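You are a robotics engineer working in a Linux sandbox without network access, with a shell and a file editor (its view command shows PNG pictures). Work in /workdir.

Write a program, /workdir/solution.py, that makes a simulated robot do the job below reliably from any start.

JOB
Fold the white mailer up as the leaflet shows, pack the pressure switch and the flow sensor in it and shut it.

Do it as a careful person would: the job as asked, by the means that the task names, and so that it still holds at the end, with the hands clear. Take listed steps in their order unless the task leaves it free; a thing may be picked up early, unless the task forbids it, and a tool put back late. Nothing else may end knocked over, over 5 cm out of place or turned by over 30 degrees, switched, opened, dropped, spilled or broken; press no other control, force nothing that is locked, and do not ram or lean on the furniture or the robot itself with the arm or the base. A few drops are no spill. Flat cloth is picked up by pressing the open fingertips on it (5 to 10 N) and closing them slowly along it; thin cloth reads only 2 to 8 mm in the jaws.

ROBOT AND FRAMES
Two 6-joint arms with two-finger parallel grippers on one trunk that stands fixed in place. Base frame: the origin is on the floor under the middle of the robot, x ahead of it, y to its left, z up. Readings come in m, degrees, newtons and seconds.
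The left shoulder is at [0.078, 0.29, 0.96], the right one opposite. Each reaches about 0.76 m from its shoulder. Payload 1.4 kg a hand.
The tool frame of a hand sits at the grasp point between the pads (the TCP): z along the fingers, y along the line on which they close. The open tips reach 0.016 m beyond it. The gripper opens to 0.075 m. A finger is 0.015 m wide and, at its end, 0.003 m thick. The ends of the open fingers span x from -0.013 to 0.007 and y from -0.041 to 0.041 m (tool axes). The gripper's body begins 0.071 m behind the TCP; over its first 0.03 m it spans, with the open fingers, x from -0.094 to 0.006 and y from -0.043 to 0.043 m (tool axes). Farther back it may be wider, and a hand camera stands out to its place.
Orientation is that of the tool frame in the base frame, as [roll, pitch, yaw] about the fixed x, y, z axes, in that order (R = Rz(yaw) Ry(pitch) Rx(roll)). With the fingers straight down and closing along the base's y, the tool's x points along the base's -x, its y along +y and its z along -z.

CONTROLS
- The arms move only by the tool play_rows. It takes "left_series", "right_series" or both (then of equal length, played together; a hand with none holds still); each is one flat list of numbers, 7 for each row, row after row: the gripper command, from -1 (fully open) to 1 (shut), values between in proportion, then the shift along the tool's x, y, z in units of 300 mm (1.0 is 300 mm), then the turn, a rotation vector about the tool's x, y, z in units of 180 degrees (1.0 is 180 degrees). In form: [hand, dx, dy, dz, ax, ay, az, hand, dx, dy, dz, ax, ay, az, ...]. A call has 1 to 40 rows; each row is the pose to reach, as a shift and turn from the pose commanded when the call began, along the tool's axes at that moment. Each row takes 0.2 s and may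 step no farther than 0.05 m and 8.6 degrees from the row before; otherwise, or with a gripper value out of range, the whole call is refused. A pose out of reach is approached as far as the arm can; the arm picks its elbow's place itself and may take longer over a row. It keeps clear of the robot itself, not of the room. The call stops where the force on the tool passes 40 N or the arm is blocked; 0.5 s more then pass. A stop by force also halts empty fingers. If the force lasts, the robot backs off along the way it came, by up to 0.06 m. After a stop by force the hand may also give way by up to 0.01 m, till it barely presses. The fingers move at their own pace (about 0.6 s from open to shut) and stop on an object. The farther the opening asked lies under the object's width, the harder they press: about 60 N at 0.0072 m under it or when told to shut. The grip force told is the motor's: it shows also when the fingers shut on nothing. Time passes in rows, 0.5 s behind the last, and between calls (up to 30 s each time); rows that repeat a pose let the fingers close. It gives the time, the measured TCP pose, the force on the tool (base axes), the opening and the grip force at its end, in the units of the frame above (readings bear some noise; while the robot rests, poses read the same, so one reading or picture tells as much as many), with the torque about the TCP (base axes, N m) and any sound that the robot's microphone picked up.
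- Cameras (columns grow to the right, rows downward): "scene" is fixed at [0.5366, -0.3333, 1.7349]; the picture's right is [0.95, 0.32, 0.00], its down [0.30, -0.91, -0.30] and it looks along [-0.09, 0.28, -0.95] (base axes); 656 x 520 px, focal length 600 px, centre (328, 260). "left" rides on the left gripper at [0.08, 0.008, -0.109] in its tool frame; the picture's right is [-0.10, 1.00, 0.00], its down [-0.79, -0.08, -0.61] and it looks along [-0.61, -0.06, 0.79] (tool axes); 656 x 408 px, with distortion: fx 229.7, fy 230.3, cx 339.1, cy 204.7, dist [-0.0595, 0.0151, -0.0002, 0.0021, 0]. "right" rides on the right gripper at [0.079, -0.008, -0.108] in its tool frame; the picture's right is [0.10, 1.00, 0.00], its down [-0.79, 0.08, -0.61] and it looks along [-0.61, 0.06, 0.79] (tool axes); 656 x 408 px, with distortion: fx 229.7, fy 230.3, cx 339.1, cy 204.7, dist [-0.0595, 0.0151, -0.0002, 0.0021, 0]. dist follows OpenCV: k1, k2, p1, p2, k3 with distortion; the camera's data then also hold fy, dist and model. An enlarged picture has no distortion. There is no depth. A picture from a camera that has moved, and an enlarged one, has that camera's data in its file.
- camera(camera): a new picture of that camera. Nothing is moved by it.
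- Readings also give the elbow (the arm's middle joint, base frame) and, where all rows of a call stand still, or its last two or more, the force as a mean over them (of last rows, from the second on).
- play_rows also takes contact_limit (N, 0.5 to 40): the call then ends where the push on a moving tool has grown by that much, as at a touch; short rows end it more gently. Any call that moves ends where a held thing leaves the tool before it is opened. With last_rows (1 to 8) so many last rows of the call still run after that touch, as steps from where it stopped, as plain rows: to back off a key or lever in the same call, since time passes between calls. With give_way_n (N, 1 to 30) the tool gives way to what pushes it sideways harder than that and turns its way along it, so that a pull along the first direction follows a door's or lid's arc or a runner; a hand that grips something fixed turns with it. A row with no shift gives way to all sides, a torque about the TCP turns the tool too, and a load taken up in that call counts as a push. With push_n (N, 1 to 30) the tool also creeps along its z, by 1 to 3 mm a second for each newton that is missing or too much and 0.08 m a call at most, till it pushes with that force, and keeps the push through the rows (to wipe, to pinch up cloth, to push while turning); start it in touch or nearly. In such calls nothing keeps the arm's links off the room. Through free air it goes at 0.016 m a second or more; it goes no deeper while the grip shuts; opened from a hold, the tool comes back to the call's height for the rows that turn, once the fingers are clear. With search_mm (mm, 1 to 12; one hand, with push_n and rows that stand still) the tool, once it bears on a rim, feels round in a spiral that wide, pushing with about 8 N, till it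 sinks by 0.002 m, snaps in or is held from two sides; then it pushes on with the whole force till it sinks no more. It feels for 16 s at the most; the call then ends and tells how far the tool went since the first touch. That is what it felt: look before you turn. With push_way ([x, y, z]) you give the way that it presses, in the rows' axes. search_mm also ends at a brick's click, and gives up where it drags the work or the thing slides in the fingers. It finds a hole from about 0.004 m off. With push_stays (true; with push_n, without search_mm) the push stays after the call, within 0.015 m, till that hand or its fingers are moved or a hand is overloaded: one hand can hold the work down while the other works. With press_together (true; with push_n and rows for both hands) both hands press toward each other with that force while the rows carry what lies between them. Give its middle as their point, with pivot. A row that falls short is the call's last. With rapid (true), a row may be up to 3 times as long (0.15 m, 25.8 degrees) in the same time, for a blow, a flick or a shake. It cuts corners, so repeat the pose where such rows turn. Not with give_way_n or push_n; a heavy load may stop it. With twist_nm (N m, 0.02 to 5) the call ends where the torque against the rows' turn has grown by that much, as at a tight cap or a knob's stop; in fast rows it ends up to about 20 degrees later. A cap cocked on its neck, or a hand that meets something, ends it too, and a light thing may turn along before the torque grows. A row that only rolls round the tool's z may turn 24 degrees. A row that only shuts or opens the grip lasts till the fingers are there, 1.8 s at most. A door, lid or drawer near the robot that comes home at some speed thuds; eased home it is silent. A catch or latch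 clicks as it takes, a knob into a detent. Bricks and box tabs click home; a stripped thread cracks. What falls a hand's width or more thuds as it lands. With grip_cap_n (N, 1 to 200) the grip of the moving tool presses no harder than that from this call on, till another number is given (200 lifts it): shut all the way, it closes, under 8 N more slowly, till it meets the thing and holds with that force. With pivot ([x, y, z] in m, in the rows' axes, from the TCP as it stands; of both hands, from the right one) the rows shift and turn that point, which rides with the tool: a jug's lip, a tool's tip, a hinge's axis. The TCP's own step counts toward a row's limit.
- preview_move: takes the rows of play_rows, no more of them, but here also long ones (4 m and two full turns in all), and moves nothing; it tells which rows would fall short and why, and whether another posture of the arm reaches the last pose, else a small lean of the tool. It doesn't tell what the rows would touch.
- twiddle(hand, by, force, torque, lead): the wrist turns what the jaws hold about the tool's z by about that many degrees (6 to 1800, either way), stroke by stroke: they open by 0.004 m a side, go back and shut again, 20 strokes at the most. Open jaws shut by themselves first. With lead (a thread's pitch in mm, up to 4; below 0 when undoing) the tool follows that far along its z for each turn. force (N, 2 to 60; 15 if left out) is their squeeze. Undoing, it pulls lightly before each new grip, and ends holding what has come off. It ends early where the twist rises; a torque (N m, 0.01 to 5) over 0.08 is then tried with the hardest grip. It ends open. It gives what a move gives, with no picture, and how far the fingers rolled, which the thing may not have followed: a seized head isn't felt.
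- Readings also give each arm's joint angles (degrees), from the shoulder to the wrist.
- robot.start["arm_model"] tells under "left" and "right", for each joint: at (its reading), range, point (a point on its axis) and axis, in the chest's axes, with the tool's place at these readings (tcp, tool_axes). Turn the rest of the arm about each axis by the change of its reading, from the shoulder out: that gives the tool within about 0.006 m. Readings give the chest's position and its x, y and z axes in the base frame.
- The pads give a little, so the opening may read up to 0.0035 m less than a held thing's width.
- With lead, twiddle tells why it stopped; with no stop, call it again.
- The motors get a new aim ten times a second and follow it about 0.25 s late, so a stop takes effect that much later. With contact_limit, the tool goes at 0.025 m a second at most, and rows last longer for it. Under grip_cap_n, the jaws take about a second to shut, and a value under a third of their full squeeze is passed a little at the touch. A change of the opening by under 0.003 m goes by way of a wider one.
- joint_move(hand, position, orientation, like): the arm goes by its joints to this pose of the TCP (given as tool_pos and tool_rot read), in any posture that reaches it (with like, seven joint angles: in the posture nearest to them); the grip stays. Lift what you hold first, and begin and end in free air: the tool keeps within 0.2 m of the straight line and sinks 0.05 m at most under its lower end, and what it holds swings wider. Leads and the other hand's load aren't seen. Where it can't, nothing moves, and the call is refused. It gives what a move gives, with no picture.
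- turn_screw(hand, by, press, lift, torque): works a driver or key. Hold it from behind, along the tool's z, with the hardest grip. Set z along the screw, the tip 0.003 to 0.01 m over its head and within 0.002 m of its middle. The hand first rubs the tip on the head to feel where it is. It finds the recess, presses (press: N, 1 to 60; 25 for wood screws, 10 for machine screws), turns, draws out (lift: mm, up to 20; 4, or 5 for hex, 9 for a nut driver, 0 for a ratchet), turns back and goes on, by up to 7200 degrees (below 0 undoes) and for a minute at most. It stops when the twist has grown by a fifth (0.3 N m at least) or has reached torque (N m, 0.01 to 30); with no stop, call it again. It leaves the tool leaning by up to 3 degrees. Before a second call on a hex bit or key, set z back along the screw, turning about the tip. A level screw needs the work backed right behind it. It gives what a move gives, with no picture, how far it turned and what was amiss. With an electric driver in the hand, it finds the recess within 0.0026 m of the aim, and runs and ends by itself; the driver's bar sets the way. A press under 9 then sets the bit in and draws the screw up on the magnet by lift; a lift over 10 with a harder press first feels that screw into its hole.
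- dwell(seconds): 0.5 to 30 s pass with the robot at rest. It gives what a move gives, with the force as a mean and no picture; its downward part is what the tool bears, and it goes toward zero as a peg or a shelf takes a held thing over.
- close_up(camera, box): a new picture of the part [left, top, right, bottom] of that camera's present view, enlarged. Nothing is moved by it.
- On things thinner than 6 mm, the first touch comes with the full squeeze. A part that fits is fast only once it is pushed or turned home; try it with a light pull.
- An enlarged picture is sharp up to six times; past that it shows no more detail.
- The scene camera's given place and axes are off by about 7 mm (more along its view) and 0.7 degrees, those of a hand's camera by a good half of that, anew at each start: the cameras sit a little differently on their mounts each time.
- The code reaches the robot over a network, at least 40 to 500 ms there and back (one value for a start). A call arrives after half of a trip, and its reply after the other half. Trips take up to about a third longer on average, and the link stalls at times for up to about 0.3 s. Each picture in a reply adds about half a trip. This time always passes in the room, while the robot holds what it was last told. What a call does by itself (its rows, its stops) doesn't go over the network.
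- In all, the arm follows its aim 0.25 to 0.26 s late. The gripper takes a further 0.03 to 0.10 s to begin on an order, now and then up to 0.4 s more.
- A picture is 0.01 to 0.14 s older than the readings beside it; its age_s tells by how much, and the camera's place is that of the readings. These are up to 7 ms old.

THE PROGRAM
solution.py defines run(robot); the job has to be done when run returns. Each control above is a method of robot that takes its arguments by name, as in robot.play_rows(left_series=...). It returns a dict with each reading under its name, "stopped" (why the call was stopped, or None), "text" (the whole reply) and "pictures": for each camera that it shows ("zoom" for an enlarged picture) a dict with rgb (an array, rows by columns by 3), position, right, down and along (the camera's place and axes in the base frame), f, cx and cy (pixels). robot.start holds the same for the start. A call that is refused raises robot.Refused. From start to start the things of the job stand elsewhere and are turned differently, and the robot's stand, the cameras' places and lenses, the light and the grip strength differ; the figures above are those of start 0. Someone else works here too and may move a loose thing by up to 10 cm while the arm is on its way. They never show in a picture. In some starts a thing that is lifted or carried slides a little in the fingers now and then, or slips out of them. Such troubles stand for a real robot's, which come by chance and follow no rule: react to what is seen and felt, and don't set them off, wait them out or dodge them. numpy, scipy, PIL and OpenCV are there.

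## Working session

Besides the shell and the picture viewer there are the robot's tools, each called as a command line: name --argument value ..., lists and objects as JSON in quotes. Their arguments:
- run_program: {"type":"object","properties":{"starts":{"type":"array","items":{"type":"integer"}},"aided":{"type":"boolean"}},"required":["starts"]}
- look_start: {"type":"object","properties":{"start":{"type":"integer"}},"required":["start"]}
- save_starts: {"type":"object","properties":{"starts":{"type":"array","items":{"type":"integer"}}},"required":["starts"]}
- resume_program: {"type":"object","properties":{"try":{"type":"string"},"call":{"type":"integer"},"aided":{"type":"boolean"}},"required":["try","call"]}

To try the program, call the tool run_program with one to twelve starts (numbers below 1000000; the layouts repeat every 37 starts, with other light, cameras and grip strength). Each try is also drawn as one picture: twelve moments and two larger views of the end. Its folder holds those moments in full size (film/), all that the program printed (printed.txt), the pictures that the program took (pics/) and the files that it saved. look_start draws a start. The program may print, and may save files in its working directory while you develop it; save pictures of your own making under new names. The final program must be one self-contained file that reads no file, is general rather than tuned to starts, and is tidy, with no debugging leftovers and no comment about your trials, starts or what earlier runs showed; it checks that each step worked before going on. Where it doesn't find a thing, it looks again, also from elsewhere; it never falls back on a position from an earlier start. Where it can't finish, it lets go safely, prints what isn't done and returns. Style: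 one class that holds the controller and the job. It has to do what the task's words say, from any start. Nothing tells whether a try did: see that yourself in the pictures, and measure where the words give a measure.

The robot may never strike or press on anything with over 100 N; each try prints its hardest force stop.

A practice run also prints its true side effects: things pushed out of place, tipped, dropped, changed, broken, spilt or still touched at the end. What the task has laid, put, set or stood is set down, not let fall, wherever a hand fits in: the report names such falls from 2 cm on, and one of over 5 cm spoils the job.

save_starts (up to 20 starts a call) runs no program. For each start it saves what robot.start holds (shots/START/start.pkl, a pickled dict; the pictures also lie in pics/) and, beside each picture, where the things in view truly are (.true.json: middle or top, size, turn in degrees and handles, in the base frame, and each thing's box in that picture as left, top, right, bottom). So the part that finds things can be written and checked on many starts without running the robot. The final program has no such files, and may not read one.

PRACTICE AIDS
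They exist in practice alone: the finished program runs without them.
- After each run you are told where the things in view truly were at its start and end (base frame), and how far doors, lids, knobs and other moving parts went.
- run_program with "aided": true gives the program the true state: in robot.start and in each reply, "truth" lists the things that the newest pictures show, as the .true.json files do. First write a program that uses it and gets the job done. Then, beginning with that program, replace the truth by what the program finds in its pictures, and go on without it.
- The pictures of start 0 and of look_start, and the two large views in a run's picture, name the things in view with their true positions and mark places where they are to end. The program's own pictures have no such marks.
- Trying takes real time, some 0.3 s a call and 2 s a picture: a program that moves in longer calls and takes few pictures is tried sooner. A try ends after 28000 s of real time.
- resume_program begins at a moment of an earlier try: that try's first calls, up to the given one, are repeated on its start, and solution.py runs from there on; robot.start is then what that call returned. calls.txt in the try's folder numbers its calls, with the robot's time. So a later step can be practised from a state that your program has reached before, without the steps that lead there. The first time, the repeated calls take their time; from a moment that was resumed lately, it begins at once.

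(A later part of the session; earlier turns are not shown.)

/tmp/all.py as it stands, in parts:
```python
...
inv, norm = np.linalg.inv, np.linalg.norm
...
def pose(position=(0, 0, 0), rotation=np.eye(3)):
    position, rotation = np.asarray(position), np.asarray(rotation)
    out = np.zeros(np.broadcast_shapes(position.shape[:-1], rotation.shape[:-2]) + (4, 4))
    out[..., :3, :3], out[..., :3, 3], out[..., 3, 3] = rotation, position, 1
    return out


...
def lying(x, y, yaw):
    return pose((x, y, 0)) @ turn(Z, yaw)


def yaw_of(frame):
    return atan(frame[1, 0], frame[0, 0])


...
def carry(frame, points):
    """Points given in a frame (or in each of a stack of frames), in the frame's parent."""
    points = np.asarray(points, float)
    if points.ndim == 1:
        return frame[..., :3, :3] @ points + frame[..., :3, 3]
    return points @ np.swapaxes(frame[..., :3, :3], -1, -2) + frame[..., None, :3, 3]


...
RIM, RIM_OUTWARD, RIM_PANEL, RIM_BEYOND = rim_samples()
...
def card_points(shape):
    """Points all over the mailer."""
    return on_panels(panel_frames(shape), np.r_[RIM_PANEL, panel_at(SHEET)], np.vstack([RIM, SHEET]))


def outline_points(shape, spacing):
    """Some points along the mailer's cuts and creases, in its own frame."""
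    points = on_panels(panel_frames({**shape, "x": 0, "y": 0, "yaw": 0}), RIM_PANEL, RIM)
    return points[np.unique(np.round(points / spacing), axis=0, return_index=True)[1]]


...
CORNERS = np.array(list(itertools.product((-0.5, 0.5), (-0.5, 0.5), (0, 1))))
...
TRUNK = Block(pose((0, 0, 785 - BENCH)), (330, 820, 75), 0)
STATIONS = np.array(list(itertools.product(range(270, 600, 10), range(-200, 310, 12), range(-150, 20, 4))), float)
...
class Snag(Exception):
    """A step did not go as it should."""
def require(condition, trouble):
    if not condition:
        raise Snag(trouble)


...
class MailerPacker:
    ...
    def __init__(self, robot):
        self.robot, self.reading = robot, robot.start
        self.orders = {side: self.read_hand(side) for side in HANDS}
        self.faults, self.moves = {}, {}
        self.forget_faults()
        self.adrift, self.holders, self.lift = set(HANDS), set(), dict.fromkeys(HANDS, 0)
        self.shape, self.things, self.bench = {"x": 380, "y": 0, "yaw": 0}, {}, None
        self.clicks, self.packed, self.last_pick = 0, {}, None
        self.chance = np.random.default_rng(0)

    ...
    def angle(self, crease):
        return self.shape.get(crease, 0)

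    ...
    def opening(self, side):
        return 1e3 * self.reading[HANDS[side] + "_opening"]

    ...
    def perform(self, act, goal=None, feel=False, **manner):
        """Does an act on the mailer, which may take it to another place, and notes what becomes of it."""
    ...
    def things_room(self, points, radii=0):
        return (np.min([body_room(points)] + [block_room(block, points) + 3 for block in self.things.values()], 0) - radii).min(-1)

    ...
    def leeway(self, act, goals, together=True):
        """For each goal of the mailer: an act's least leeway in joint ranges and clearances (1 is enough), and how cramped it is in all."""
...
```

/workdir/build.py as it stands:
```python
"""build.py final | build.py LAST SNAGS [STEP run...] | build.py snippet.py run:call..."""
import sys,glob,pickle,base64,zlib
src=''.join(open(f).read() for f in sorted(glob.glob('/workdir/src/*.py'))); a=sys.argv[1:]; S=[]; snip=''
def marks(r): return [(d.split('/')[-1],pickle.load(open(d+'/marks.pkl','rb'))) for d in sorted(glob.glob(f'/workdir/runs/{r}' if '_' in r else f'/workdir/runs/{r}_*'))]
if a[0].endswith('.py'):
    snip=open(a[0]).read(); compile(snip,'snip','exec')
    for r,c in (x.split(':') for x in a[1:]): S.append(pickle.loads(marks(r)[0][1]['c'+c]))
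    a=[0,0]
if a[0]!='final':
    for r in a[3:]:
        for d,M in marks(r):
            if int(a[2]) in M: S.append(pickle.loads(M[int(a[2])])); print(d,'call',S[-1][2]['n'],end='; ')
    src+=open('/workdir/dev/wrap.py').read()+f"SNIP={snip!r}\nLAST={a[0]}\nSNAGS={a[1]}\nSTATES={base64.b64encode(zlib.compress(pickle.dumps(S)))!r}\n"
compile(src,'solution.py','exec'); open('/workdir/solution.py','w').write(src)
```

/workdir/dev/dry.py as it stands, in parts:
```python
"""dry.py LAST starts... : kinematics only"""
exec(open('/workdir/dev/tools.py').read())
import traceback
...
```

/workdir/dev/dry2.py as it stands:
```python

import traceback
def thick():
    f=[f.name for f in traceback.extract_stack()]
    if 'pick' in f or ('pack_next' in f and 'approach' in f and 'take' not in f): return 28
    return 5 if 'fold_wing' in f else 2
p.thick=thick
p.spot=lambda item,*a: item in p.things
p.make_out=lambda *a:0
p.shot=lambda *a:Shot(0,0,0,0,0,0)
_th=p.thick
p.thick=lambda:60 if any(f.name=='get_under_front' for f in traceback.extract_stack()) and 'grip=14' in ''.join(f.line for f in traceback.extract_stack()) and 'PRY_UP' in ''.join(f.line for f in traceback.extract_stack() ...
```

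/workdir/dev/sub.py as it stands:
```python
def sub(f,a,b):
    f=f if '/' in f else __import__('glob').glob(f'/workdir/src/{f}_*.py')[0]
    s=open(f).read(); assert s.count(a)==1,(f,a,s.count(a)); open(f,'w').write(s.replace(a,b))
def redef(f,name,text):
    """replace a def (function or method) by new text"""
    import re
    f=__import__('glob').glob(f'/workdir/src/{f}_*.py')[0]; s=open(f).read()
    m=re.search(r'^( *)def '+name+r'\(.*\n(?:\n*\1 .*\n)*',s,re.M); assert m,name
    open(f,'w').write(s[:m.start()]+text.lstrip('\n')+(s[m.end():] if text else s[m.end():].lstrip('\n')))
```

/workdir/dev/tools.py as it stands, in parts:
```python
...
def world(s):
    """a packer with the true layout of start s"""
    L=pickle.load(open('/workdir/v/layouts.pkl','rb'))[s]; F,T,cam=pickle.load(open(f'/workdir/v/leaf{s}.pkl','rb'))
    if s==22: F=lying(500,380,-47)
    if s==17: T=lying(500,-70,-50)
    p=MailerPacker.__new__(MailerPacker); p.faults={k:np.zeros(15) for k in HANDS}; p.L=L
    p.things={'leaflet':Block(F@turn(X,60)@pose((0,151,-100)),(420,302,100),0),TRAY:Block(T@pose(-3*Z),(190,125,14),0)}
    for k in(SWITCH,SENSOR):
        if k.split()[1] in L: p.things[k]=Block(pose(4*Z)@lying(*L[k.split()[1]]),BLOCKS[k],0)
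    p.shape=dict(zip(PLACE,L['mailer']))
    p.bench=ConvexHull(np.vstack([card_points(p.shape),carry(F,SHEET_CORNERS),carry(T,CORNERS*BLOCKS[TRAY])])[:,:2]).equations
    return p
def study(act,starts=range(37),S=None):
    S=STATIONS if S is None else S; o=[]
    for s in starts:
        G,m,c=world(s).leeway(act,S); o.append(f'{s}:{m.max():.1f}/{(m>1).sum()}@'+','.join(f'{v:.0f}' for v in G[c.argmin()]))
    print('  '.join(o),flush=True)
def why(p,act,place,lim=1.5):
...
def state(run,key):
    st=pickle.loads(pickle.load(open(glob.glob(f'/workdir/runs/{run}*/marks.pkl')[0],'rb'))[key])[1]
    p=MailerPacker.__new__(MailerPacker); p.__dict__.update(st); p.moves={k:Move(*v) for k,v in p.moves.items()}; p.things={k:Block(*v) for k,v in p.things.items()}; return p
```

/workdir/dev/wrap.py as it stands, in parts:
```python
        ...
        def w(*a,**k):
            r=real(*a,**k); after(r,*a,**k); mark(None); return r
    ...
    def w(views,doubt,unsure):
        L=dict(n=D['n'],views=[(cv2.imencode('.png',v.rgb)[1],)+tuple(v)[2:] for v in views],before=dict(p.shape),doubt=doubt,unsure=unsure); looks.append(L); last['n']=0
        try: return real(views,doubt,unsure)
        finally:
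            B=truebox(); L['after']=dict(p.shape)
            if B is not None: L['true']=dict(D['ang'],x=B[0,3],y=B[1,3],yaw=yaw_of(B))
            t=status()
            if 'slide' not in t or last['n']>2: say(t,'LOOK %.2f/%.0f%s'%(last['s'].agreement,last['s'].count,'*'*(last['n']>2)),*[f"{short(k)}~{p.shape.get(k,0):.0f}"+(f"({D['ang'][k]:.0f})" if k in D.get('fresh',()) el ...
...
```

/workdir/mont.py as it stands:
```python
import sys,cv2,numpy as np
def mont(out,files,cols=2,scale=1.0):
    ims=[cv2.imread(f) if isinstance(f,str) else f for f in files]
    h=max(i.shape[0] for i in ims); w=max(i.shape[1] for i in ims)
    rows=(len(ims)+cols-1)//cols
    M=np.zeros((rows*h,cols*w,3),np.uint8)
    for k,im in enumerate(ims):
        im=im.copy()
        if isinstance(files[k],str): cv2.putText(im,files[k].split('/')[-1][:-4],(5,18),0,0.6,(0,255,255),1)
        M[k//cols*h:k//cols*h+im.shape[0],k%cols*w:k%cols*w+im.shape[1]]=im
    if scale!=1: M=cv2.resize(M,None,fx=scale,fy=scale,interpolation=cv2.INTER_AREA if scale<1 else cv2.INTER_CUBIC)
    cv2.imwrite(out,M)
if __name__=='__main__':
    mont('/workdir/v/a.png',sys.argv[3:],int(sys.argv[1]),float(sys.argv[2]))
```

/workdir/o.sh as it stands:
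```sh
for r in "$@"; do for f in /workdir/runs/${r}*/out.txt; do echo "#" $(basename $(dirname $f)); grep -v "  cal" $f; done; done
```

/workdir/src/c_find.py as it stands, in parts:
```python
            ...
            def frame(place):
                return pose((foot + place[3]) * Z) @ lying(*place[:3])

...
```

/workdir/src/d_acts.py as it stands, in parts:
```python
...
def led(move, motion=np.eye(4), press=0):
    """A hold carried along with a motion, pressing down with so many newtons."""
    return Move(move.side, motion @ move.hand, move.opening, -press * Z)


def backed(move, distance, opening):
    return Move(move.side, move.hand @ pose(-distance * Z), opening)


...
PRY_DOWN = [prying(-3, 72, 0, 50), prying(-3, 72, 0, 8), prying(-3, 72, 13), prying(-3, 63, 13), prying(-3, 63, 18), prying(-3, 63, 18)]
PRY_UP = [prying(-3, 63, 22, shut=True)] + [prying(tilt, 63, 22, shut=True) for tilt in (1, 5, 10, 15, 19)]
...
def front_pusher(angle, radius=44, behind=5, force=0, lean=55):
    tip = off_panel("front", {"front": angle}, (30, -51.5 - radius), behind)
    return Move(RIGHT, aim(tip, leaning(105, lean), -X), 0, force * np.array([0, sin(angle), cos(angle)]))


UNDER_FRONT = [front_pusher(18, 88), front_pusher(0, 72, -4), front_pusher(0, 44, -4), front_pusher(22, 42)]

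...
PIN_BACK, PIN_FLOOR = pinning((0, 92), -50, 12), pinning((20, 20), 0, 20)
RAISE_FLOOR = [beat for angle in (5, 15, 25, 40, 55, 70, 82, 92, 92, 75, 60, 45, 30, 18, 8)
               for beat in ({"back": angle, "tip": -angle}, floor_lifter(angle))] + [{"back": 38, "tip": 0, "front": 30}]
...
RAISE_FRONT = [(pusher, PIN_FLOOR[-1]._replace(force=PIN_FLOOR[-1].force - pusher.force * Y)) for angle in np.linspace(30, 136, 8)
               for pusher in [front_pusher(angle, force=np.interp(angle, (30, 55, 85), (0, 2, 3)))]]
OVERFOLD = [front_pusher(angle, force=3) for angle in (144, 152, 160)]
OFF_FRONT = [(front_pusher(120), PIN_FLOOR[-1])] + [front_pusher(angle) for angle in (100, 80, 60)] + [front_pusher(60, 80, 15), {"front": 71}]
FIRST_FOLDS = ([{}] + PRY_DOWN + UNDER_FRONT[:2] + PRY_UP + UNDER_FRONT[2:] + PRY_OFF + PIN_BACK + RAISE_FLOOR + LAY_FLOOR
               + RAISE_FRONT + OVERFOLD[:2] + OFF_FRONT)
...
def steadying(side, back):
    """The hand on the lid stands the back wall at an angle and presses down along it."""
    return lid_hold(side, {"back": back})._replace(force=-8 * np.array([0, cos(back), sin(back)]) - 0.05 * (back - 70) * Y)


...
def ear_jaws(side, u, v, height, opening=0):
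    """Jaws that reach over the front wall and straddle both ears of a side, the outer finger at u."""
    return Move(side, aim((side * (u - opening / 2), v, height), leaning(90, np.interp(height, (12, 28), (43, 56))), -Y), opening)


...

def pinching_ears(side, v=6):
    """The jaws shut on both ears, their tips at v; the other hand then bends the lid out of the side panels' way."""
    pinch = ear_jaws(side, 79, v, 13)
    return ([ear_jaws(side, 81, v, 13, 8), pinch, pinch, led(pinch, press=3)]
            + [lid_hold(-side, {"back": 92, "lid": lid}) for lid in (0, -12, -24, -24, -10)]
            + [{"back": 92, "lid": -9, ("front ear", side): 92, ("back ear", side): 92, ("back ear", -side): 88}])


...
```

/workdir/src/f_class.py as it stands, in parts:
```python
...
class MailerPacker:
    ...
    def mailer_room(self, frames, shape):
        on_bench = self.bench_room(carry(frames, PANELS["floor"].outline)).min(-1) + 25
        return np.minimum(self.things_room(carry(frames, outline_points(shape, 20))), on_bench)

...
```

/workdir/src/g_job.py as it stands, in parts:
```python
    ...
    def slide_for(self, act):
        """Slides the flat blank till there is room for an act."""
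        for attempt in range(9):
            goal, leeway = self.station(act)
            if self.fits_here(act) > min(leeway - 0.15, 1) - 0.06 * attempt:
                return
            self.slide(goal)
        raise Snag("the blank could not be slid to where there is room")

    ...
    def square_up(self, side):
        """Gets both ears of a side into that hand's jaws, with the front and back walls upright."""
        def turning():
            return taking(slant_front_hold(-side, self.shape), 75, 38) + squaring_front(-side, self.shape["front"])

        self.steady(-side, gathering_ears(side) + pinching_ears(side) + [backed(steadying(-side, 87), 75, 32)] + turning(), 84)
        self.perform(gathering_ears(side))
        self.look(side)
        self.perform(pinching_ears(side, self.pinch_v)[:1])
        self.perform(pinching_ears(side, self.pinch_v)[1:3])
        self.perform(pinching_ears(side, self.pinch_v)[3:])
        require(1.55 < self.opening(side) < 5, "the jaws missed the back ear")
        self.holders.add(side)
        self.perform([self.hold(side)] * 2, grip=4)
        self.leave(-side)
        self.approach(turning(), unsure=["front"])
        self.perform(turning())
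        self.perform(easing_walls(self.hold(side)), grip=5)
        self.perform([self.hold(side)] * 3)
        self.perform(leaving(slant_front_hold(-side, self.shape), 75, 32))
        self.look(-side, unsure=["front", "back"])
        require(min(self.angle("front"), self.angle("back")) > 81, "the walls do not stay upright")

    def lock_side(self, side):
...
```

resume_program --try "108_start9" --call 235 --aided true

```text
start 9: the program ran to its end; ended at 736 s after 161 calls; force stops 0; side effects: none; picture: runs/109_start9/film.png
truly, at the start (base frame, m): white mailer middle [0.337, 0.155, 0.741], turned -79.0 degrees; pressure switch middle [0.514, -0.062, 0.754], turned -113.0 degrees; white mailer inside top [0.341, 0.156, 0.743], turned -79.0 degrees; flow sensor middle [0.593, -0.104, 0.754], turned -123.0 degrees; white mailer back wall middle [0.415, 0.17, 0.741], turned to -0.0 degrees (shut 90.0, open 0.0); white mailer left outer wall middle [0.316, 0.265, 0.741], turned to -0.0 degrees (shut 90.0, open 0.0); white mailer left back ear middle [0.394, 0.27, 0.741], turned to 0.0 degrees (shut 90.0, open 0.0); white mailer front wall middle [0.259, 0.141, 0.741], turned to 0.0 degrees (shut 90.0, open 0.0); white mailer left wall top middle [0.31, 0.295, 0.741], turned to -0.0 degrees (shut 90.0, open 0.0); white mailer left front ear middle [0.241, 0.241, 0.741], turned to -0.0 degrees (shut 90.0, open 0.0); white mailer right outer wall middle [0.357, 0.046, 0.741], turned to -0.0 degrees (shut 90.0, open 0.0); white mailer right back ear middle [0.432, 0.069, 0.741], turned to 0.0 degrees (shut 90.0, open 0.0); white mailer lid middle [0.49, 0.185, 0.741], turned to -0.0 degrees (shut 90.0, open 0.0); white mailer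 left inner wall middle [0.305, 0.324, 0.741], turned to -0.0 degrees (shut 90.0, open 0.0); white mailer left lid wing middle [0.474, 0.275, 0.741], turned to 0.0 degrees (shut 90.0, open 0.0); white mailer right front ear middle [0.28, 0.04, 0.741], turned to -0.0 degrees (shut 90.0, open 0.0)
truly, at the end (base frame, m): white mailer middle [0.4, 0.129, 0.741], turned -101.0 degrees; pressure switch middle [0.514, -0.062, 0.754], turned -113.0 degrees; white mailer inside top [0.403, 0.128, 0.743], turned -101.0 degrees; flow sensor middle [0.593, -0.104, 0.754], turned -123.0 degrees; white mailer left inner wall middle [0.427, 0.276, 0.799], turned to 1.1 degrees (shut 90.0, open 0.0); white mailer left front ear middle [0.374, 0.216, 0.774], turned to 87.8 degrees (shut 90.0, open 0.0); white mailer left wall top middle [0.424, 0.257, 0.776], turned to 12.4 degrees (shut 90.0, open 0.0); white mailer left outer wall middle [0.419, 0.233, 0.758], turned to 35.8 degrees (shut 90.0, open 0.0); white mailer front wall middle [0.338, 0.141, 0.766], turned to 66.8 degrees (shut 90.0, open 0.0); white mailer left back ear middle [0.459, 0.206, 0.774], turned to 71.5 degrees (shut 90.0, open 0.0); white mailer left lid wing middle [0.518, 0.2, 0.834], turned to 0.4 degrees (shut 90.0, open 0.0); white mailer right front ear middle [0.344, 0.057, 0.774], turned to 87.7 degrees (shut 90.0, open 0.0); white mailer back wall middle [0.462, 0.117, 0.766], turned to 63.9 degrees (shut 90.0, open 0.0); mailer leaflet middle [0.614, 0.457, 0.873], turned -62.0 degrees; white mailer lid middle [0.5, 0.11, 0.833], turned to -6.3 degrees (shut 90.0, open 0.0); white mailer tuck flap middle [0.539, 0.103, 0.895], turned to 0.4 degrees (shut 90.0, open 0.0)
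truly, parts that move: white mailer back wall turns from 90 (shut) to 0 (open) degrees: -0 at the start, -0 to 92.7 on the way, 63.9 at the end; white mailer left outer wall turns from 90 (shut) to 0 (open) degrees: -0 at the start, -0 to 80.3 on the way, 35.8 at the end; white mailer left back ear turns from 90 (shut) to 0 (open) degrees: 0 at the start, 0 to 92 on the way, 71.5 at the end; white mailer front wall turns from 90 (shut) to 0 (open) degrees: 0 at the start, 0 to 92.8 on the way, 66.8 at the end; white mailer left wall top turns from 90 (shut) to 0 (open) degrees: -0 at the start, -0 to 17.1 on the way, 12.4 at the end; white mailer left front ear turns from 90 (shut) to 0 (open) degrees: -0 at the start, -1.2 to 91.1 on the way, 87.8 at the end; white mailer right outer wall turns from 90 (shut) to 0 (open) degrees: -0 at the start, -0 to 79.8 on the way, 39.3 at the end; white mailer right back ear turns from 90 (shut) to 0 (open) degrees: 0 at the start, -1.3 to 87.7 on the way, 72.9 at the end
```

```bash
cd /workdir; sh o.sh 109 | grep "square_up\|---\|SNAG\|inspect\|Err" | cut -c1-200
```

```text
--- v 6
242 square_up: L(-77 10 13)-1-0+0 o8.6 F1 R(56 40 109)+1+3-1 o2.0 F11 back=90 beL=90 beR=85
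244 square_up: box(1, 0, 0, 0) LOOK 0.87/441 beL~74(90) beR~74(85)
245 square_up: L(-77 6 13)-0+0-0 o8.6 F3
246 square_up: L(-79 6 13)+0-0-0 o2.0 F1 box(0, 0, 0, 0) feL=91
247 square_up: L(-79 6 13)-1-1-1 o2.0 F3 R(56 57 109)-1+1+2 o2.0 F5 box(-2, 1, 0, 0) lid=-8
248 square_up: L(-79 6 13)-2-1-0 o2.7 F3
253 square_up: R(42 -49 30)+2-0-0 o2.7 F12 box(-1, -1, 0, 0) front=93
254 square_up: L(-76 7 17)-3-3-2 o2.7 F3 R(42 -52 30)+0-1-1 o2.7 F9 box(0, -1, 0, 1) front=89 back=87 beR=82
255 square_up: L(-76 7 17)-1-3-2 o2.3 F2
256 square_up: R(77 -55 96)-1+0-2 o32.4 F4 box(0, 0, 0, 1)
258 square_up: box(-1, 1, 0, 1) LOOK 0.87/706 beL~95(90)
269 inspect: box(-1, -1, -1, 0) front=67 back=64 lid=-6 feL=88 beL=72 beR=73 LOOK 0.88/1376 beL~93(72)
--- v 3
289 square_up: L(-77 10 13)-1-0+0 o8.6 F2 R(56 40 109)+0+3+0 o2.0 F10 back=90 lid=7 beL=90 beR=85
291 square_up: box(0, 0, 0, 0) LOOK 0.83/383 beL~75(90) beR~73(85)
292 square_up: L(-77 3 13)-0+0+1 o8.6 F2
293 square_up: L(-79 3 13)+0-0+0 o2.0 F2 feL=91
294 square_up: L(-79 3 13)-0-2-1 o2.0 F2 R(56 57 109)-1+2+3 o2.0 F5 box(-1, 0, 0, 0) lid=-8
295 square_up: L(-79 3 13)-1-1-0 o2.7 F0
300 square_up: R(42 -49 30)+2-1-1 o2.3 F11 box(-2, -2, 1, 0) front=93 back=88 beR=83
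301 square_up: L(-79 3 17)-2-2-1 o2.7 F2 R(42 -52 30)+1-1-1 o2.7 F10 front=89 back=85 beR=79
302 square_up: L(-79 3 17)-2-2-1 o2.3 F4 box(-2, -2, 1, 1)
303 square_up: R(77 -55 96)-1+0-1 o32.4 F3 box(-1, -2, 1, 1)
305 square_up: box(0, 0, 0, 1) LOOK 0.89/788 front~94(89)
316 inspect: box(-2, -1, 0, 0) front=67 back=64 feL=88 beL=72 outL=38 beR=73 LOOK 0.89/1395
--- v 0
329 square_up: L(-77 10 13)-1+2+1 o8.2 F1 R(56 40 109)-0+2-2 o2.0 F7 box(-1, 0, 0, 1) back=93 lid=4 beL=91 beR=88
331 square_up: LOOK 0.84/407 beL~75(91) beR~74(88)
332 square_up: L(-77 0 13)-1+2+1 o8.2 F2
333 square_up: L(-79 0 13)-0+2+1 o2.0 F0 box(-1, 0, 0, 0) feL=91
334 square_up: L(-79 0 13)-0-1-0 o2.0 F2 R(56 57 109)-0-0+1 o2.0 F4 box(0, -1, 1, 0) lid=-10
335 square_up: L(-79 0 13)-0-1-0 o2.7 F2 feL=89
340 square_up: R(42 -49 30)+1-1-1 o2.3 F10 box(-2, -3, 1, 0) front=93 back=89 beR=84
341 square_up: L(-80 3 17)-1-3-1 o2.7 F2 R(42 -52 30)-0-1-1 o2.7 F9 box(-2, -2, 1, 0) front=88 back=82 beR=75
342 square_up: L(-80 3 17)-1-3-1 o2.3 F3
343 square_up: R(77 -55 96)-2-0-2 o32.4 F3 box(-2, -2, 0, 0)
345 square_up: box(-1, -1, 0, 0) LOOK 0.89/803 front~94(88)
356 inspect: front=67 back=64 beL=72 beR=73 LOOK 0.87/1361 beL~93(72)
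--- v -2
369 square_up: L(-77 10 13)-0-1+0 o8.2 F1 R(56 40 109)-1+2-2 o2.0 F7 back=93 lid=4 beL=92 beR=88
371 square_up: box(0, 1, 0, 0) LOOK 0.84/387 beR~73(88)
372 square_up: L(-77 -2 13)-0-0+0 o8.2 F2 box(1, 0, 0, 0)
373 square_up: L(-79 -2 13)+0-0+0 o1.6 F2
374 square_up: L(-79 -2 13)+1-1-0 o1.6 F2 R(56 57 109)-1-0+1 o2.0 F3 box(0, 0, 0, 0) lid=-10
375 square_up: L(-79 -2 13)-0-1-0 o2.3 F2 box(0, 0, 1, 0)
380 square_up: R(42 -49 30)+1-1-2 o2.3 F11 box(-3, -3, 1, 0) front=93 back=85 beR=79
381 square_up: L(-79 -1 17)-1+1+0 o2.7 F3 R(42 -52 30)-1-1-2 o2.7 F8 box(-3, -3, 1, 1) front=89 back=82 feL=91 beR=76
382 square_up: L(-79 -1 17)-1+1+0 o2.3 F3 box(-3, -3, 1, 0)
383 square_up: R(77 -55 96)-1+1-1 o32.0 F3 box(-2, -3, 0, 0)
385 square_up: box(-1, -1, -1, 0) LOOK 0.88/788
396 inspect: front=67 back=64 lid=-6 feL=88 beL=72 beR=73 LOOK 0.91/1421
```

```bash
cd /workdir && python3 - <<'E'
exec(open('dev/sub.py').read())
sub('d','def pinching_ears(side, v=6):','def pinching_ears(side, v):')
sub('d','''    return ([ear_jaws(side, 81, v, 13, 8), pinch, pinch, led(pinch, press=3)]''','''    return ([ear_jaws(side, 81, v, 13, 8)] * 3 + [pinch] * 3 + [led(pinch, press=3)]''')
sub('g','''pinching_ears(side) + [backed(steadying(-side, 87), 75, 32)] + turning(), 84)''','''pinching_ears(side, self.pinch_at) + [backed(steadying(-side, 87), 75, 32)] + turning(), 84)''')
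sub('g','''        self.perform(pinching_ears(side, self.pinch_v)[:1])
        self.perform(pinching_ears(side, self.pinch_v)[1:3])
        self.perform(pinching_ears(side, self.pinch_v)[3:])
        require(1.55 < self.opening(side) < 5, "the jaws missed the back ear")
''','''        self.perform(pinching_ears(side, self.pinch_at))
        self.check_pinch(1.55 < self.opening(side) < 5, 3, "the jaws missed the ears")
''')
sub('g','''        require(min(self.angle("front"), self.angle("back")) > 81, "the walls do not stay upright")
''','''        self.check_pinch(self.angle("back") > 82, 3, "the back wall does not stay upright")
        self.check_pinch(self.angle("front") > 82, -3, "the front wall does not stay upright")

    def check_pinch(self, condition, remedy, trouble):
        """If an ear is not held, the next pinch is shifted toward it."""
        if not condition:
            self.pinch_at = np.clip(self.pinch_at + remedy, 0, 12)
            raise Snag(trouble)
''')
sub('f','''        self.clicks, self.packed, self.last_pick = 0, {}, None''','''        self.clicks, self.pinch_at, self.packed, self.last_pick = 0, 6, {}, None''')
E
cat > /tmp/t.py <<'E'
exec(open('/workdir/dev/tools.py').read())
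ims=[]
for s in (4,17,25,32,28,33):
    p=world(s); im=np.full((520,520,3),255,'u1')
    px=lambda P:np.c_[260-P[:,1]*.5+40,480-P[:,0]*.5].astype('i4')
    for k,B in dict(p.things,trunk=TRUNK).items():
        P=carry(B.frame,CORNERS*B.size); cv2.polylines(im,[cv2.convexHull(px(P))],True,(200,100,0),1)
    for q in px(card_points(p.shape)): cv2.circle(im,tuple(q),1,(190,190,190),-1)
    G,m,c=p.leeway(FIRST_FOLDS,STATIONS); g=G[m.argmax()]
    for q in px(carry(lying(*g),RIM)): cv2.circle(im,tuple(q),1,(0,0,255),-1)
    cv2.putText(im,f'{s} {m.max():.1f} {g}',(5,15),0,.5,(0,0,0)); why(p,FIRST_FOLDS,g,.9); ims.append(im)
cv2.imwrite('/workdir/v/a.png',np.vstack([np.hstack(ims[:3]),np.hstack(ims[3:])]))
E
python3 /tmp/t.py
```

```text
[360. 148. -34.] {'card': (0.2, 85), 'Rtrunk': (0.5, 7)}
[350. 112. -30.] {'card': (-0.1, 85)}
[360.  88. -22.] {'card': (-0.1, 28), 'Rtray': (0.1, 15)}
[370. 136.  -2.] {'card': (0.5, 48)}
[370.  52.  -6.] {'Rtray': (0.1, 15), 'card': (0.5, 52)}
[380. 100.   6.] {'Rtray': (0.3, 8), 'card': (0.9, 44), 'Rj3-': (0.9, 45)}
```

View /workdir/v/a.png

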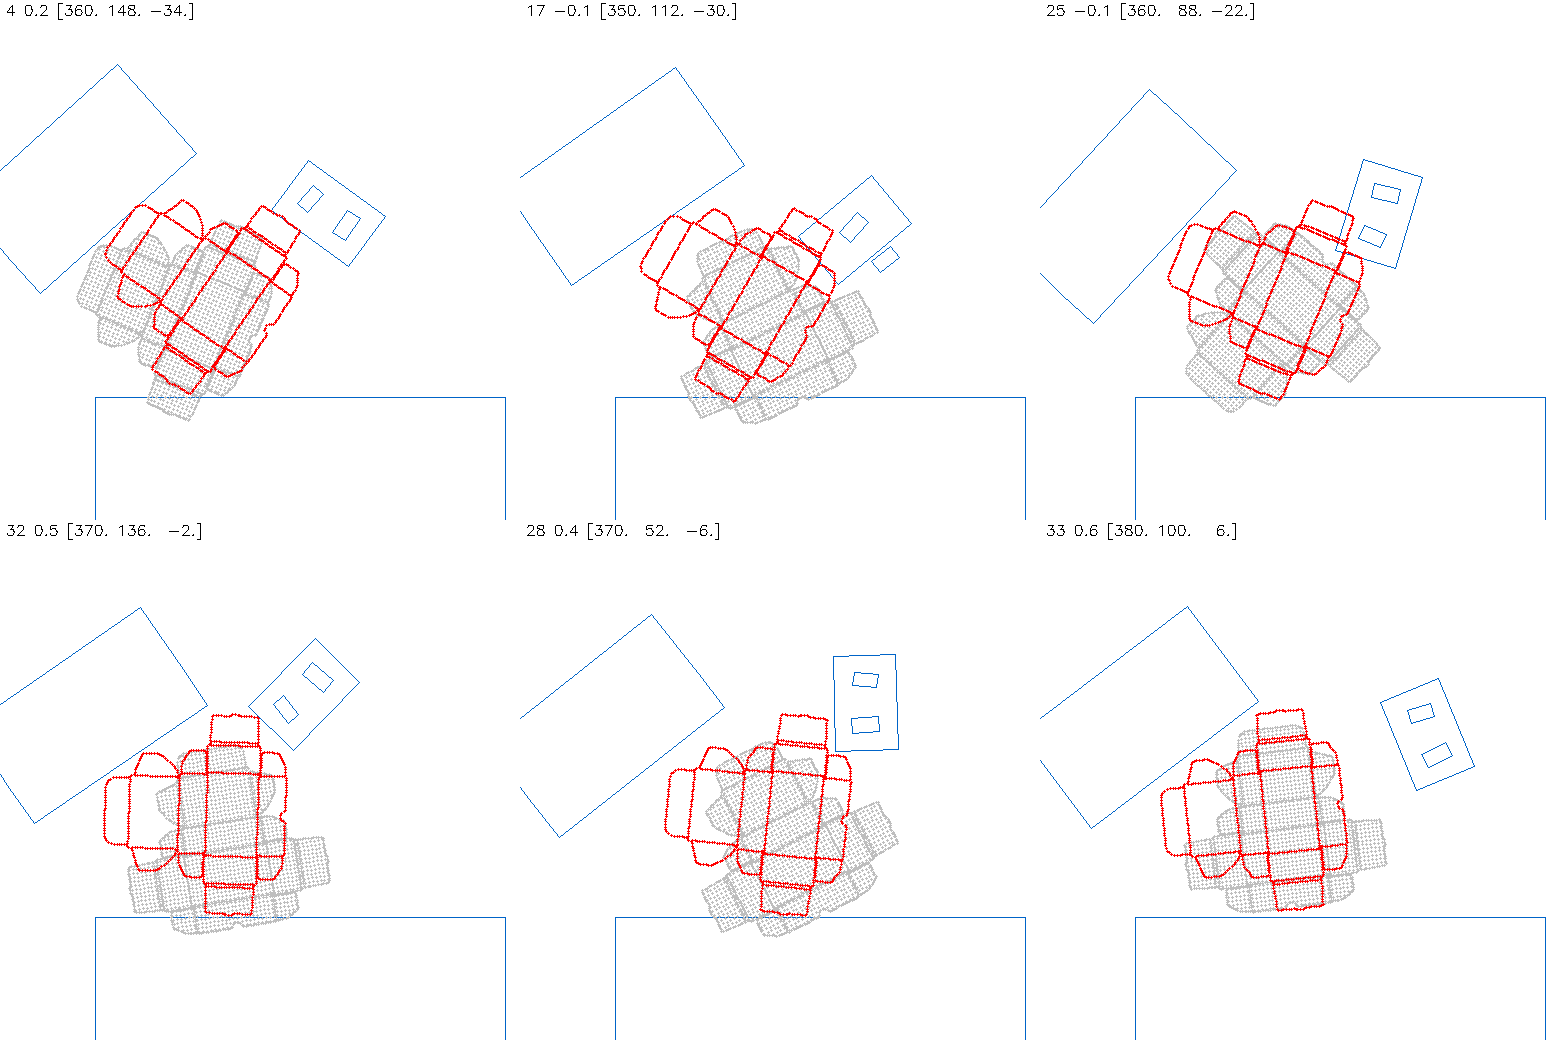

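```bash
cd /workdir && python3 - <<'E'
exec(open('dev/sub.py').read())
redef('e','block_room','''
def block_room(block, points):
    """Distance of points from a block; inside, it is below 0 by the way to the nearest side."""
    into = inv(block.frame @ pose(block.size[2] / 2 * Z))
    beyond = np.abs(into[:3, :3] @ points.reshape(-1, 3).T + into[:3, 3:]) - np.array(block.size)[:, None] / 2
    return np.where(beyond.max(0) > 0, norm(np.maximum(beyond, 0), axis=0), beyond[:2].max(0)).reshape(points.shape[:-1])
''')
E
sed -n 62,140p src/c_find.py; cat > /tmp/t.py <<'E'
exec(open('/workdir/dev/tools.py').read())
for s in (4,17,25,33,1,14,9):
    p=state(f'107_start{s}',1); w=world(s)
    print(s,[(k[:4],B.frame[:3,3].round(),round(yaw_of(B.frame))) for k,B in p.things.items()][:2]); print('  ',[(k[:4],B.frame[:3,3].round(),round(yaw_of(B.frame))) for k,B in w.things.items()][:2])
E
sed -i "s#runs/{run}\*/marks#runs/{run}{'' if '_' in run else '_*'}/marks#; s#glob.glob(f'/workdir/runs/{run}{'' if '_' in run else '_\*'}/marks.pkl')#glob.glob('/workdir/runs/'+run+('' if '_' in run else '_*')+'/marks.pkl')#" dev/tools.py; python3 /tmp/t.py
```

```text
SHEET_CORNERS = np.array([(-210, 0, 2), (210, 0, 2), (210, 150, 262), (-210, 150, 262)], float)


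def find_leaflet(view, mailer):
    """The block that the leaflet on its stand takes up, if the view shows it."""
    sides = list(zip(SHEET_CORNERS, np.roll(SHEET_CORNERS, -1, 0), (30, 16, 10, 16)))
    points = np.vstack([np.linspace(a, b, count + 2)[1:-1] for a, b, count in sides])
    onward = points + np.vstack([np.tile(unit(b - a), (count, 1)) for a, b, count in sides])
    paper = cv2.morphologyEx(view.tone, cv2.MORPH_CLOSE, np.ones((7, 7)))
    bright = paper > np.percentile(paper, 93) - 0.3
    printed = cv2.dilate(np.float32(bright & (paper > view.tone + 0.14)), np.ones((int(view.lens[0] / 25),) * 2)) * bright - 0.6
    sheet = np.linspace(*np.linspace(SHEET_CORNERS[:2], SHEET_CORNERS[:1:-1], 7)[1:-1].swapaxes(0, 1), 10)[1:-1].reshape(-1, 3)

    def outline(yaw):
        return carry(turn(Z, yaw), points), carry(turn(Z, yaw), onward)

    def print_inside(places, yaw):
        return sample(printed, pixels(view, carry(turn(Z, yaw), sheet) + places[:, None]), 0).sum(1)

    places = grid(mailer, 520, 16)
    places = places[(places[:, 0] > mailer[0] - 50) & (norm(places[:, :2] - mailer, axis=1) > 130)]
    merit, *place = max(sweep(view, outline, grid((x, y), 30, 5), yaw + np.arange(-6, 7, 1.5), 4, print_inside)[0]
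                        for _, x, y, yaw in sweep(view, outline, places, range(-180, 1, 5), 12, print_inside)[:6])
    return Block(lying(*place) @ turn(X, 60) @ pose((0, 151, -100)), (420, 302, 100), 0) if merit > 0.35 * len(points) else None


SWITCH, SENSOR, TRAY, LEAFLET = "pressure switch", "flow sensor", "tray", "leaflet"
ITEMS = (SWITCH, SENSOR)
BLOCKS = {SWITCH: (54, 30.5, 20.5), SENSOR: (48, 27, 19.5), TRAY: (190, 125, 10)}
CORNERS = np.array(list(itertools.product((-0.5, 0.5), (-0.5, 0.5), (0, 1))))
COMPASS = np.column_stack([cos(np.arange(0, 360, 10)), sin(np.arange(0, 360, 10))])


def patches(view, thing):
    """Outlines of the patches that have a thing's colour."""
    rgb = cv2.GaussianBlur(view.rgb.astype(np.float32), (0, 0), 0.8) + 8
    red, green, blue = np.moveaxis(rgb, -1, 0)
    if thing == SWITCH:
        masks = [(red > 1.3 * green) & (red > 1.4 * blue) & (green > 0.95 * blue)]
    elif thing == TRAY:
        masks = [(blue > 1.65 * red) & (blue > 1.25 * green)]
    else:
        switch = np.zeros(red.shape, np.uint8)
        for outline in patches(view, SWITCH):
            cv2.fillConvexPoly(switch, outline, 1)
        masks = [(rgb.max(-1) < share * np.percentile(blue, 70)) & (switch == 0) for share in (0.25, 0.31, 0.37, 0.44, 0.55)]
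    masks = [cv2.morphologyEx(np.uint8(mask), cv2.MORPH_CLOSE, np.ones((5, 5))) for mask in masks]
    outlines = [cv2.convexHull(c)[:, 0] for mask in masks for c in cv2.findContours(mask, cv2.RETR_EXTERNAL, cv2.CHAIN_APPROX_SIMPLE)[0]]
    return [outline for outline in outlines if cv2.contourArea(outline) > 60]


def ground(view, at, height):
    """The points at that height which show at these pixels."""
    fx, fy, cx, cy, *distortion = view.lens
    rays = cv2.undistortPoints(np.float64(at)[:, None], np.array([[fx, 0, cx], [0, fy, cy], [0, 0, 1.]]), np.float64(distortion))[:, 0]
    rays = np.column_stack([rays, np.ones(len(rays))]) @ view.pose[:3, :3].T
    return view.pose[:3, 3] + rays * (height - view.pose[2, 3]) / np.minimum(rays[:, 2:], -1e-3)


def find_block(view, thing, near, reach, foot=3.0):
    """The block of a thing's size, lying on its back or side at about that height, that fits a patch of its colour best."""
    length, width, height = BLOCKS[thing]
    found = []
    for outline in patches(view, thing):
        middle = ground(view, (outline.min(0) + outline.max(0))[None] / 2, foot + height / 2)[0]
        scale = norm(middle - view.pose[:3, 3]) / view.lens[0]
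        if norm(middle[:2] - near[:2]) > reach or not 0.8 * width < scale * np.ptp(outline, axis=0).max() < 2.5 * length:
            continue
        support = (outline @ COMPASS.T).max(0) + 0.5
        for size in [(length, width, height)] + [(length, height, width)] * (thing != TRAY):
            def frame(place):
                return pose((foot + place[3]) * Z) @ lying(*place[:3])

            def gaps(place):
                return np.r_[scale * ((pixels(view, carry(frame(place), CORNERS * size)) @ COMPASS.T).max(0) - support), [0.5 * place[3]] * 4]

            best = min((least_squares(gaps, (*middle[:2], yaw, 0), loss="soft_l1", max_nfev=15) for yaw in range(0, 180, 45)), key=lambda r: r.cost)
            found.append(Block(frame(best.x), size, np.abs(best.fun).mean() + 0.9 * (size[1] != width)))
    return min((block for block in found if block.misfit < 1.5 + length / 40), key=lambda block: block.misfit, default=None)
4 [('leaf', array([627., 475.,  81.]), -46), ('pres', array([503., -92.,   3.]), -32)]
   [('leaf', array([633., 471.,  81.]), -48), ('tray', array([533., -58.,   0.]), 54)]
17 [('leaf', array([632., 416.,  81.]), -54), ('pres', array([511., -65.,   3.]), 139)]
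   [('leaf', array([642., 417.,  81.]), -55), ('tray', array([500., -70.,  -3.]), -50)]
25 [('leaf', array([590., 466.,  81.]), -43), ('pres', array([579., -99.,   3.]), 77)]
   [('leaf', array([577., 469.,  81.]), -43), ('tray', array([531., -78.,   0.]), -17)]
33 [('leaf', array([603., 423.,  81.]), -56), ('pres', array([ 497., -186.,    3.]), 115)]
   [('leaf', array([599., 428.,  81.]), -53), ('tray', array([ 531., -176.,    0.]), 22)]
1 [('leaf', array([667., 385.,  81.]), -36), ('pres', array([642., -75.,   3.]), -152)]
   [('leaf', array([669., 385.,  81.]), -36), ('tray', array([626., -36.,   0.]), 115)]
14 [('leaf', array([654., 398.,  81.]), -40), ('pres', array([ 684., -104.,    3.]), 58)]
   [('leaf', array([656., 388.,  81.]), -39), ('tray', array([ 719., -140.,    0.]), 142)]
9 [('leaf', array([676., 498.,  81.]), -61), ('pres', array([519., -56.,   3.]), 68)]
   [('leaf', array([669., 492.,  81.]), -62), ('tray', array([555., -82.,   0.]), 153)]
```

```bash
cd /workdir && cat > /tmp/t.py <<'E'
exec(open('/workdir/dev/tools.py').read())
p=state('107_start17',1); print([(k,B.frame[:3,3].round(),round(yaw_of(B.frame))) for k,B in p.things.items()], world(17).L)
ims=[]
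for s in (4,17,25):
    p=state(f'107_start{s}',1); im=np.full((520,520,3),255,'u1')
    px=lambda P:np.c_[260-P[:,1]*.5+40,480-P[:,0]*.5].astype('i4')
    for k,B in dict(p.things,trunk=TRUNK).items():
        P=carry(B.frame,CORNERS*B.size); cv2.polylines(im,[cv2.convexHull(px(P))],True,(200,100,0),1)
    for q in px(card_points(p.shape)): cv2.circle(im,tuple(q),1,(190,190,190),-1)
    G,m,c=p.leeway(FIRST_FOLDS,STATIONS); g=G[m.argmax()]
    for q in px(carry(lying(*g),RIM)): cv2.circle(im,tuple(q),1,(0,0,255),-1)
    cv2.putText(im,f'{s} {m.max():.1f} {g}',(5,15),0,.5,(0,0,0)); why(p,FIRST_FOLDS,g,.9); why(p,FIRST_FOLDS,G[c.argmin()],.9); ims.append(im)
    for n,a in dict(pry=[{}]+PRY_DOWN+PRY_UP,under=[{}]+UNDER_FRONT,floor=[{}]+PIN_BACK+RAISE_FLOOR,front=[{}]+RAISE_FRONT+OVERFOLD[:2],nofloor=[{}]+PRY_DOWN+UNDER_FRONT+PRY_UP+RAISE_FRONT+OVERFOLD[:2]+OFF_FRONT).items():
        G,m,c=p.leeway(a,STATIONS); print('   ',n,m.max().round(1),G[m.argmax()],(m>.5).sum())
cv2.imwrite('/workdir/v/a.png',np.hstack(ims))
E
python3 /tmp/t.py
```

```text
[('leaflet', array([632., 416.,  81.]), -54), ('pressure switch', array([511., -65.,   3.]), 139), ('flow sensor', array([ 442., -124.,    3.]), -50), ('tray', array([476., -94.,   3.]), 46)] {'mailer': (251.0, 81.0, -64.0), 'sensor': (441.0, -131.0, 129.0), 'switch': (505.0, -68.0, 139.0)}
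[360. 148. -26.] {'card': (0.2, 28)}
[350. 148. -30.] {'card': (-0.1, 52)}
    pry 3.8 [380. 160.  14.] 294
    under 3.6 [300. 172. -10.] 254
    floor 1.0 [380. 160.  -2.] 7
    front 2.3 [340. 208.   6.] 229
    nofloor -0.1 [320. 196.  -2.] 0
[360. 148. -10.] {'card': (-0.4, 52), 'Rflow sensor': (0.6, 8), 'Rtray': (-0.7, 8), 'Rpressure switch': (0.6, 15)}
[380.  76.  -2.] {'card': (-0.2, 58), 'Rflow sensor': (-1.0, 8), 'Rtray': (-0.8, 8), 'Rpressure switch': (-0.8, 15)}
    pry 3.6 [340. 148.   6.] 229
    under 3.6 [270. 220.  -2.] 116
    floor 0.4 [370. 112. -10.] 0
    front 1.8 [330. 184.  -2.] 116
    nofloor -0.1 [320. 196.  -2.] 0
[360. 100. -22.] {'card': (-0.1, 0), 'Rtray': (-0.1, 15)}
[360. 100. -18.] {'card': (-0.2, 52), 'Rtray': (-0.4, 15)}
    pry 3.6 [340. 148.  10.] 244
    under 3.6 [270. 172.  -2.] 115
    floor 0.4 [390. 112.  -2.] 0
    front 1.9 [340. 160.  14.] 97
    nofloor -0.1 [340. 100. -10.] 0
```

View /workdir/v/a.png

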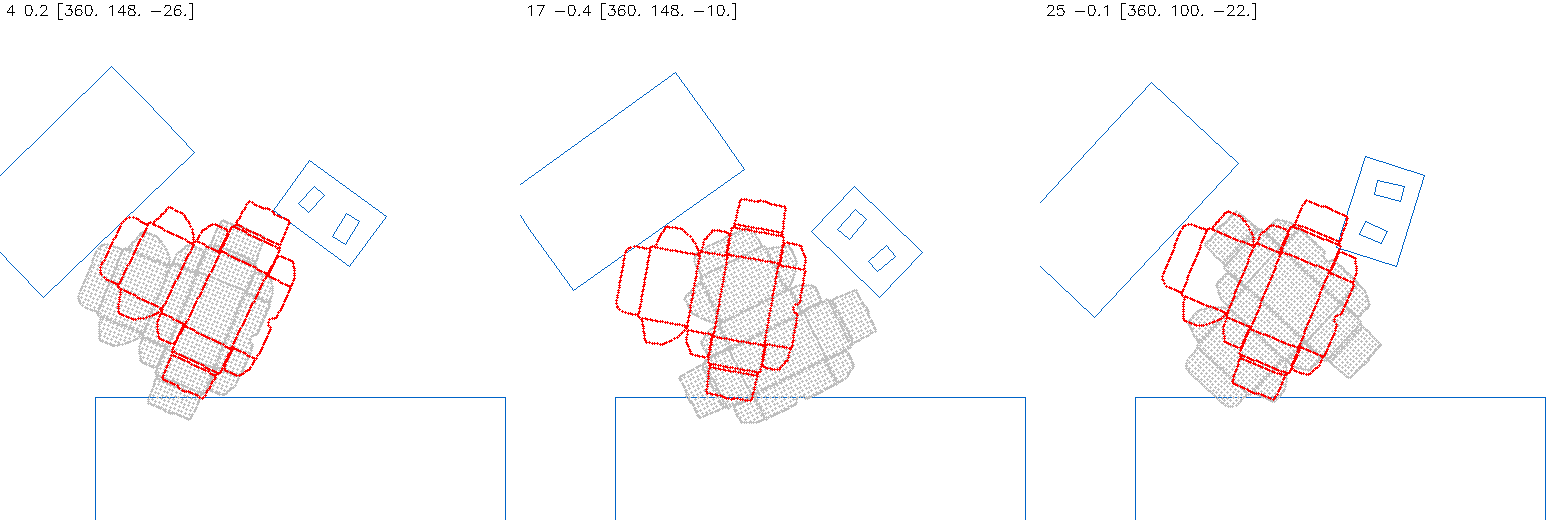

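```bash
cd /workdir && python3 - <<'E'
exec(open('dev/sub.py').read())
sub('f','''        return np.minimum(self.things_room(carry(frames, outline_points(shape, 20))), on_bench)''',
'''        outline = np.maximum(outline_points(shape, 20), (-np.inf, -np.inf, 7))
        return np.minimum(self.things_room(carry(frames, outline)), on_bench)''')
sub('g','0.06 * attempt','0.1 * attempt')
sub('d','''UNDER_FRONT = [front_pusher(18, 88), front_pusher(0, 72, -4), front_pusher(0, 44, -4), front_pusher(22, 42)]''',
'''UNDER_FRONT = [front_pusher(18, 88), front_pusher(0, 70, -4, lean=50), front_pusher(0, 44, -4, lean=51), front_pusher(22, 42)]''')
sub('/workdir/dev/tools.py','T=lying(500,-70,-50)','T=lying(472,-98,46)')
E
cat > /tmp/t.py <<'E'
exec(open('/workdir/dev/tools.py').read())
for s in (4,17,25):
    p=state(f'107_start{s}',1); print(p.things['tray'].frame[2,3])
    G,m,c=p.leeway(FIRST_FOLDS,STATIONS); why(p,FIRST_FOLDS,G[m.argmax()],.9); why(p,FIRST_FOLDS,G[c.argmin()],.9)
study(FIRST_FOLDS)
E
python3 /tmp/t.py; (timeout 500 python3 dev/dry.py 13 4 17 2>&1 | tail -8 | cut -c1-250) & (timeout 500 python3 dev/dry.py 13 25 32 2>&1 | tail -8| cut -c1-250); wait
```

```text
4.537677434089966
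[370. 160. -14.] {'card': (0.4, 56), 'Rtray': (-0.0, 8)}
[380. 160.  -2.] {'Rpressure switch': (0.4, 8), 'Rtray': (-0.2, 15)}
3.165230005075479
[370. 124. -10.] {'card': (0.4, 52), 'Rflow sensor': (-0.3, 8), 'Rpressure switch': (-0.1, 16), 'Rtray': (-0.0, 15)}
[370. 112. -10.] {'card': (0.4, 52), 'Rflow sensor': (-0.5, 8), 'Rtray': (-0.0, 15), 'Rpressure switch': (0.4, 15)}
0.09841924525457943
[360. 112. -22.] {'card': (0.1, 52), 'Rtray': (0.7, 16)}
[390. 112.   2.] {'card': (0.4, 0), 'Rflow sensor': (-0.7, 15), 'Rtray': (0.0, 8)}
0:1.4/26@370,52,-34  1:1.2/1@370,-8,-34  2:1.4/34@400,88,-2  3:1.4/62@400,4,-14  4:0.3/0@380,148,-10  5:1.4/170@400,40,-30  6:1.4/71@400,16,-18  7:1.4/48@370,28,-30  8:1.4/230@400,64,-30  9:1.4/6@370,160,-26  10:1.4/206@410,52,-10  11:0.9/0@380,64,-14  12:1.4/291@410,196,-30  13:1.4/365@410,136,-30  14:1.4/177@390,-8,-34  15:1.4/193@400,-8,-30  16:1.4/40@400,124,-6  17:-0.1/0@370,112,-14  18:1.4/3@380,64,-2  19:1.0/1@380,88,2  20:1.4/396@430,124,-30  21:1.4/12@390,112,-2  22:1.4/46@390,76,-22  23:1.4/44@400,160,-10  24:1.4/41@410,-44,-42  25:-0.2/0@380,112,2  26:1.4/136@400,-32,-34  27:1.4/7@370,220,-34  28:1.0/1@380,88,-2  29:1.4/120@390,-32,-30  30:1.4/104@390,148,-34  31:1.4/324@410,28,-34  32:0.5/0@350,4,-30  33:1.0/1@390,76,6  34:1.4/182@410,136,-14  35:1.4/187@400,148,-34  36:1.4/193@410,52,-10
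32 -0.1@350,4,-30 s |1 |2 1.8@320,40,-54 0.5@430,4,-82 |3 |4 |5 2.3@400,40,-86 2.0@360,16,-102 |6 |7 1.5@440,100,-106 1.7@440,172,-98 |8 3.0@440,160,-82 |9 3.4@390,184,-50 |10 |11 1.6@340,232,-78 |12 1.9@340,184,-74 1.9@410,28,-86 1.6@410,16,-102 |13
25 -0.5@380,112,2 s |1 |2 2.1@460,124,-26 3.2@530,112,-26 |3 2.3@320,244,-54 |4 2.4@350,292,-50 |5 2.6@330,172,-74 2.8@360,-8,-106 |6 |7 1.6@430,160,-102 |8 2.9@440,160,-86 2.5@440,124,-78 |9 |10 |11 1.6@360,208,-82 |12 1.9@340,184,-74 1.3@370,64,-86
4 -0.0@380,148,-10 s |1 |2 2.8@380,244,-30 3.0@540,148,-22 |3 1.1@320,292,-58 |4 2.2@330,184,-74 |5 2.0@400,64,-94 |6 |7 1.8@440,148,-102 |8 3.0@440,148,-86 |9 3.4@340,196,-46 |10 |11 1.9@370,232,-82 |12 1.9@350,184,-74 1.9@400,76,-82 1.4@410,88,-94 
17 -0.5@370,112,-14 s s |1 |2 2.2@390,196,-34 2.9@530,100,-30 |3 2.7@330,280,-58 |4 2.4@360,292,-50 |5 2.5@320,172,-74 2.1@320,-20,-110 |6 |7 1.9@440,172,-98 |8 3.0@450,160,-86 3.5@450,148,-78 |9 3.1@440,160,-38 |10 |11 1.9@370,232,-82 |12 1.9@340,18
```

```bash
cd /workdir && python3 build.py 13 3
```

```text
(no output)
```

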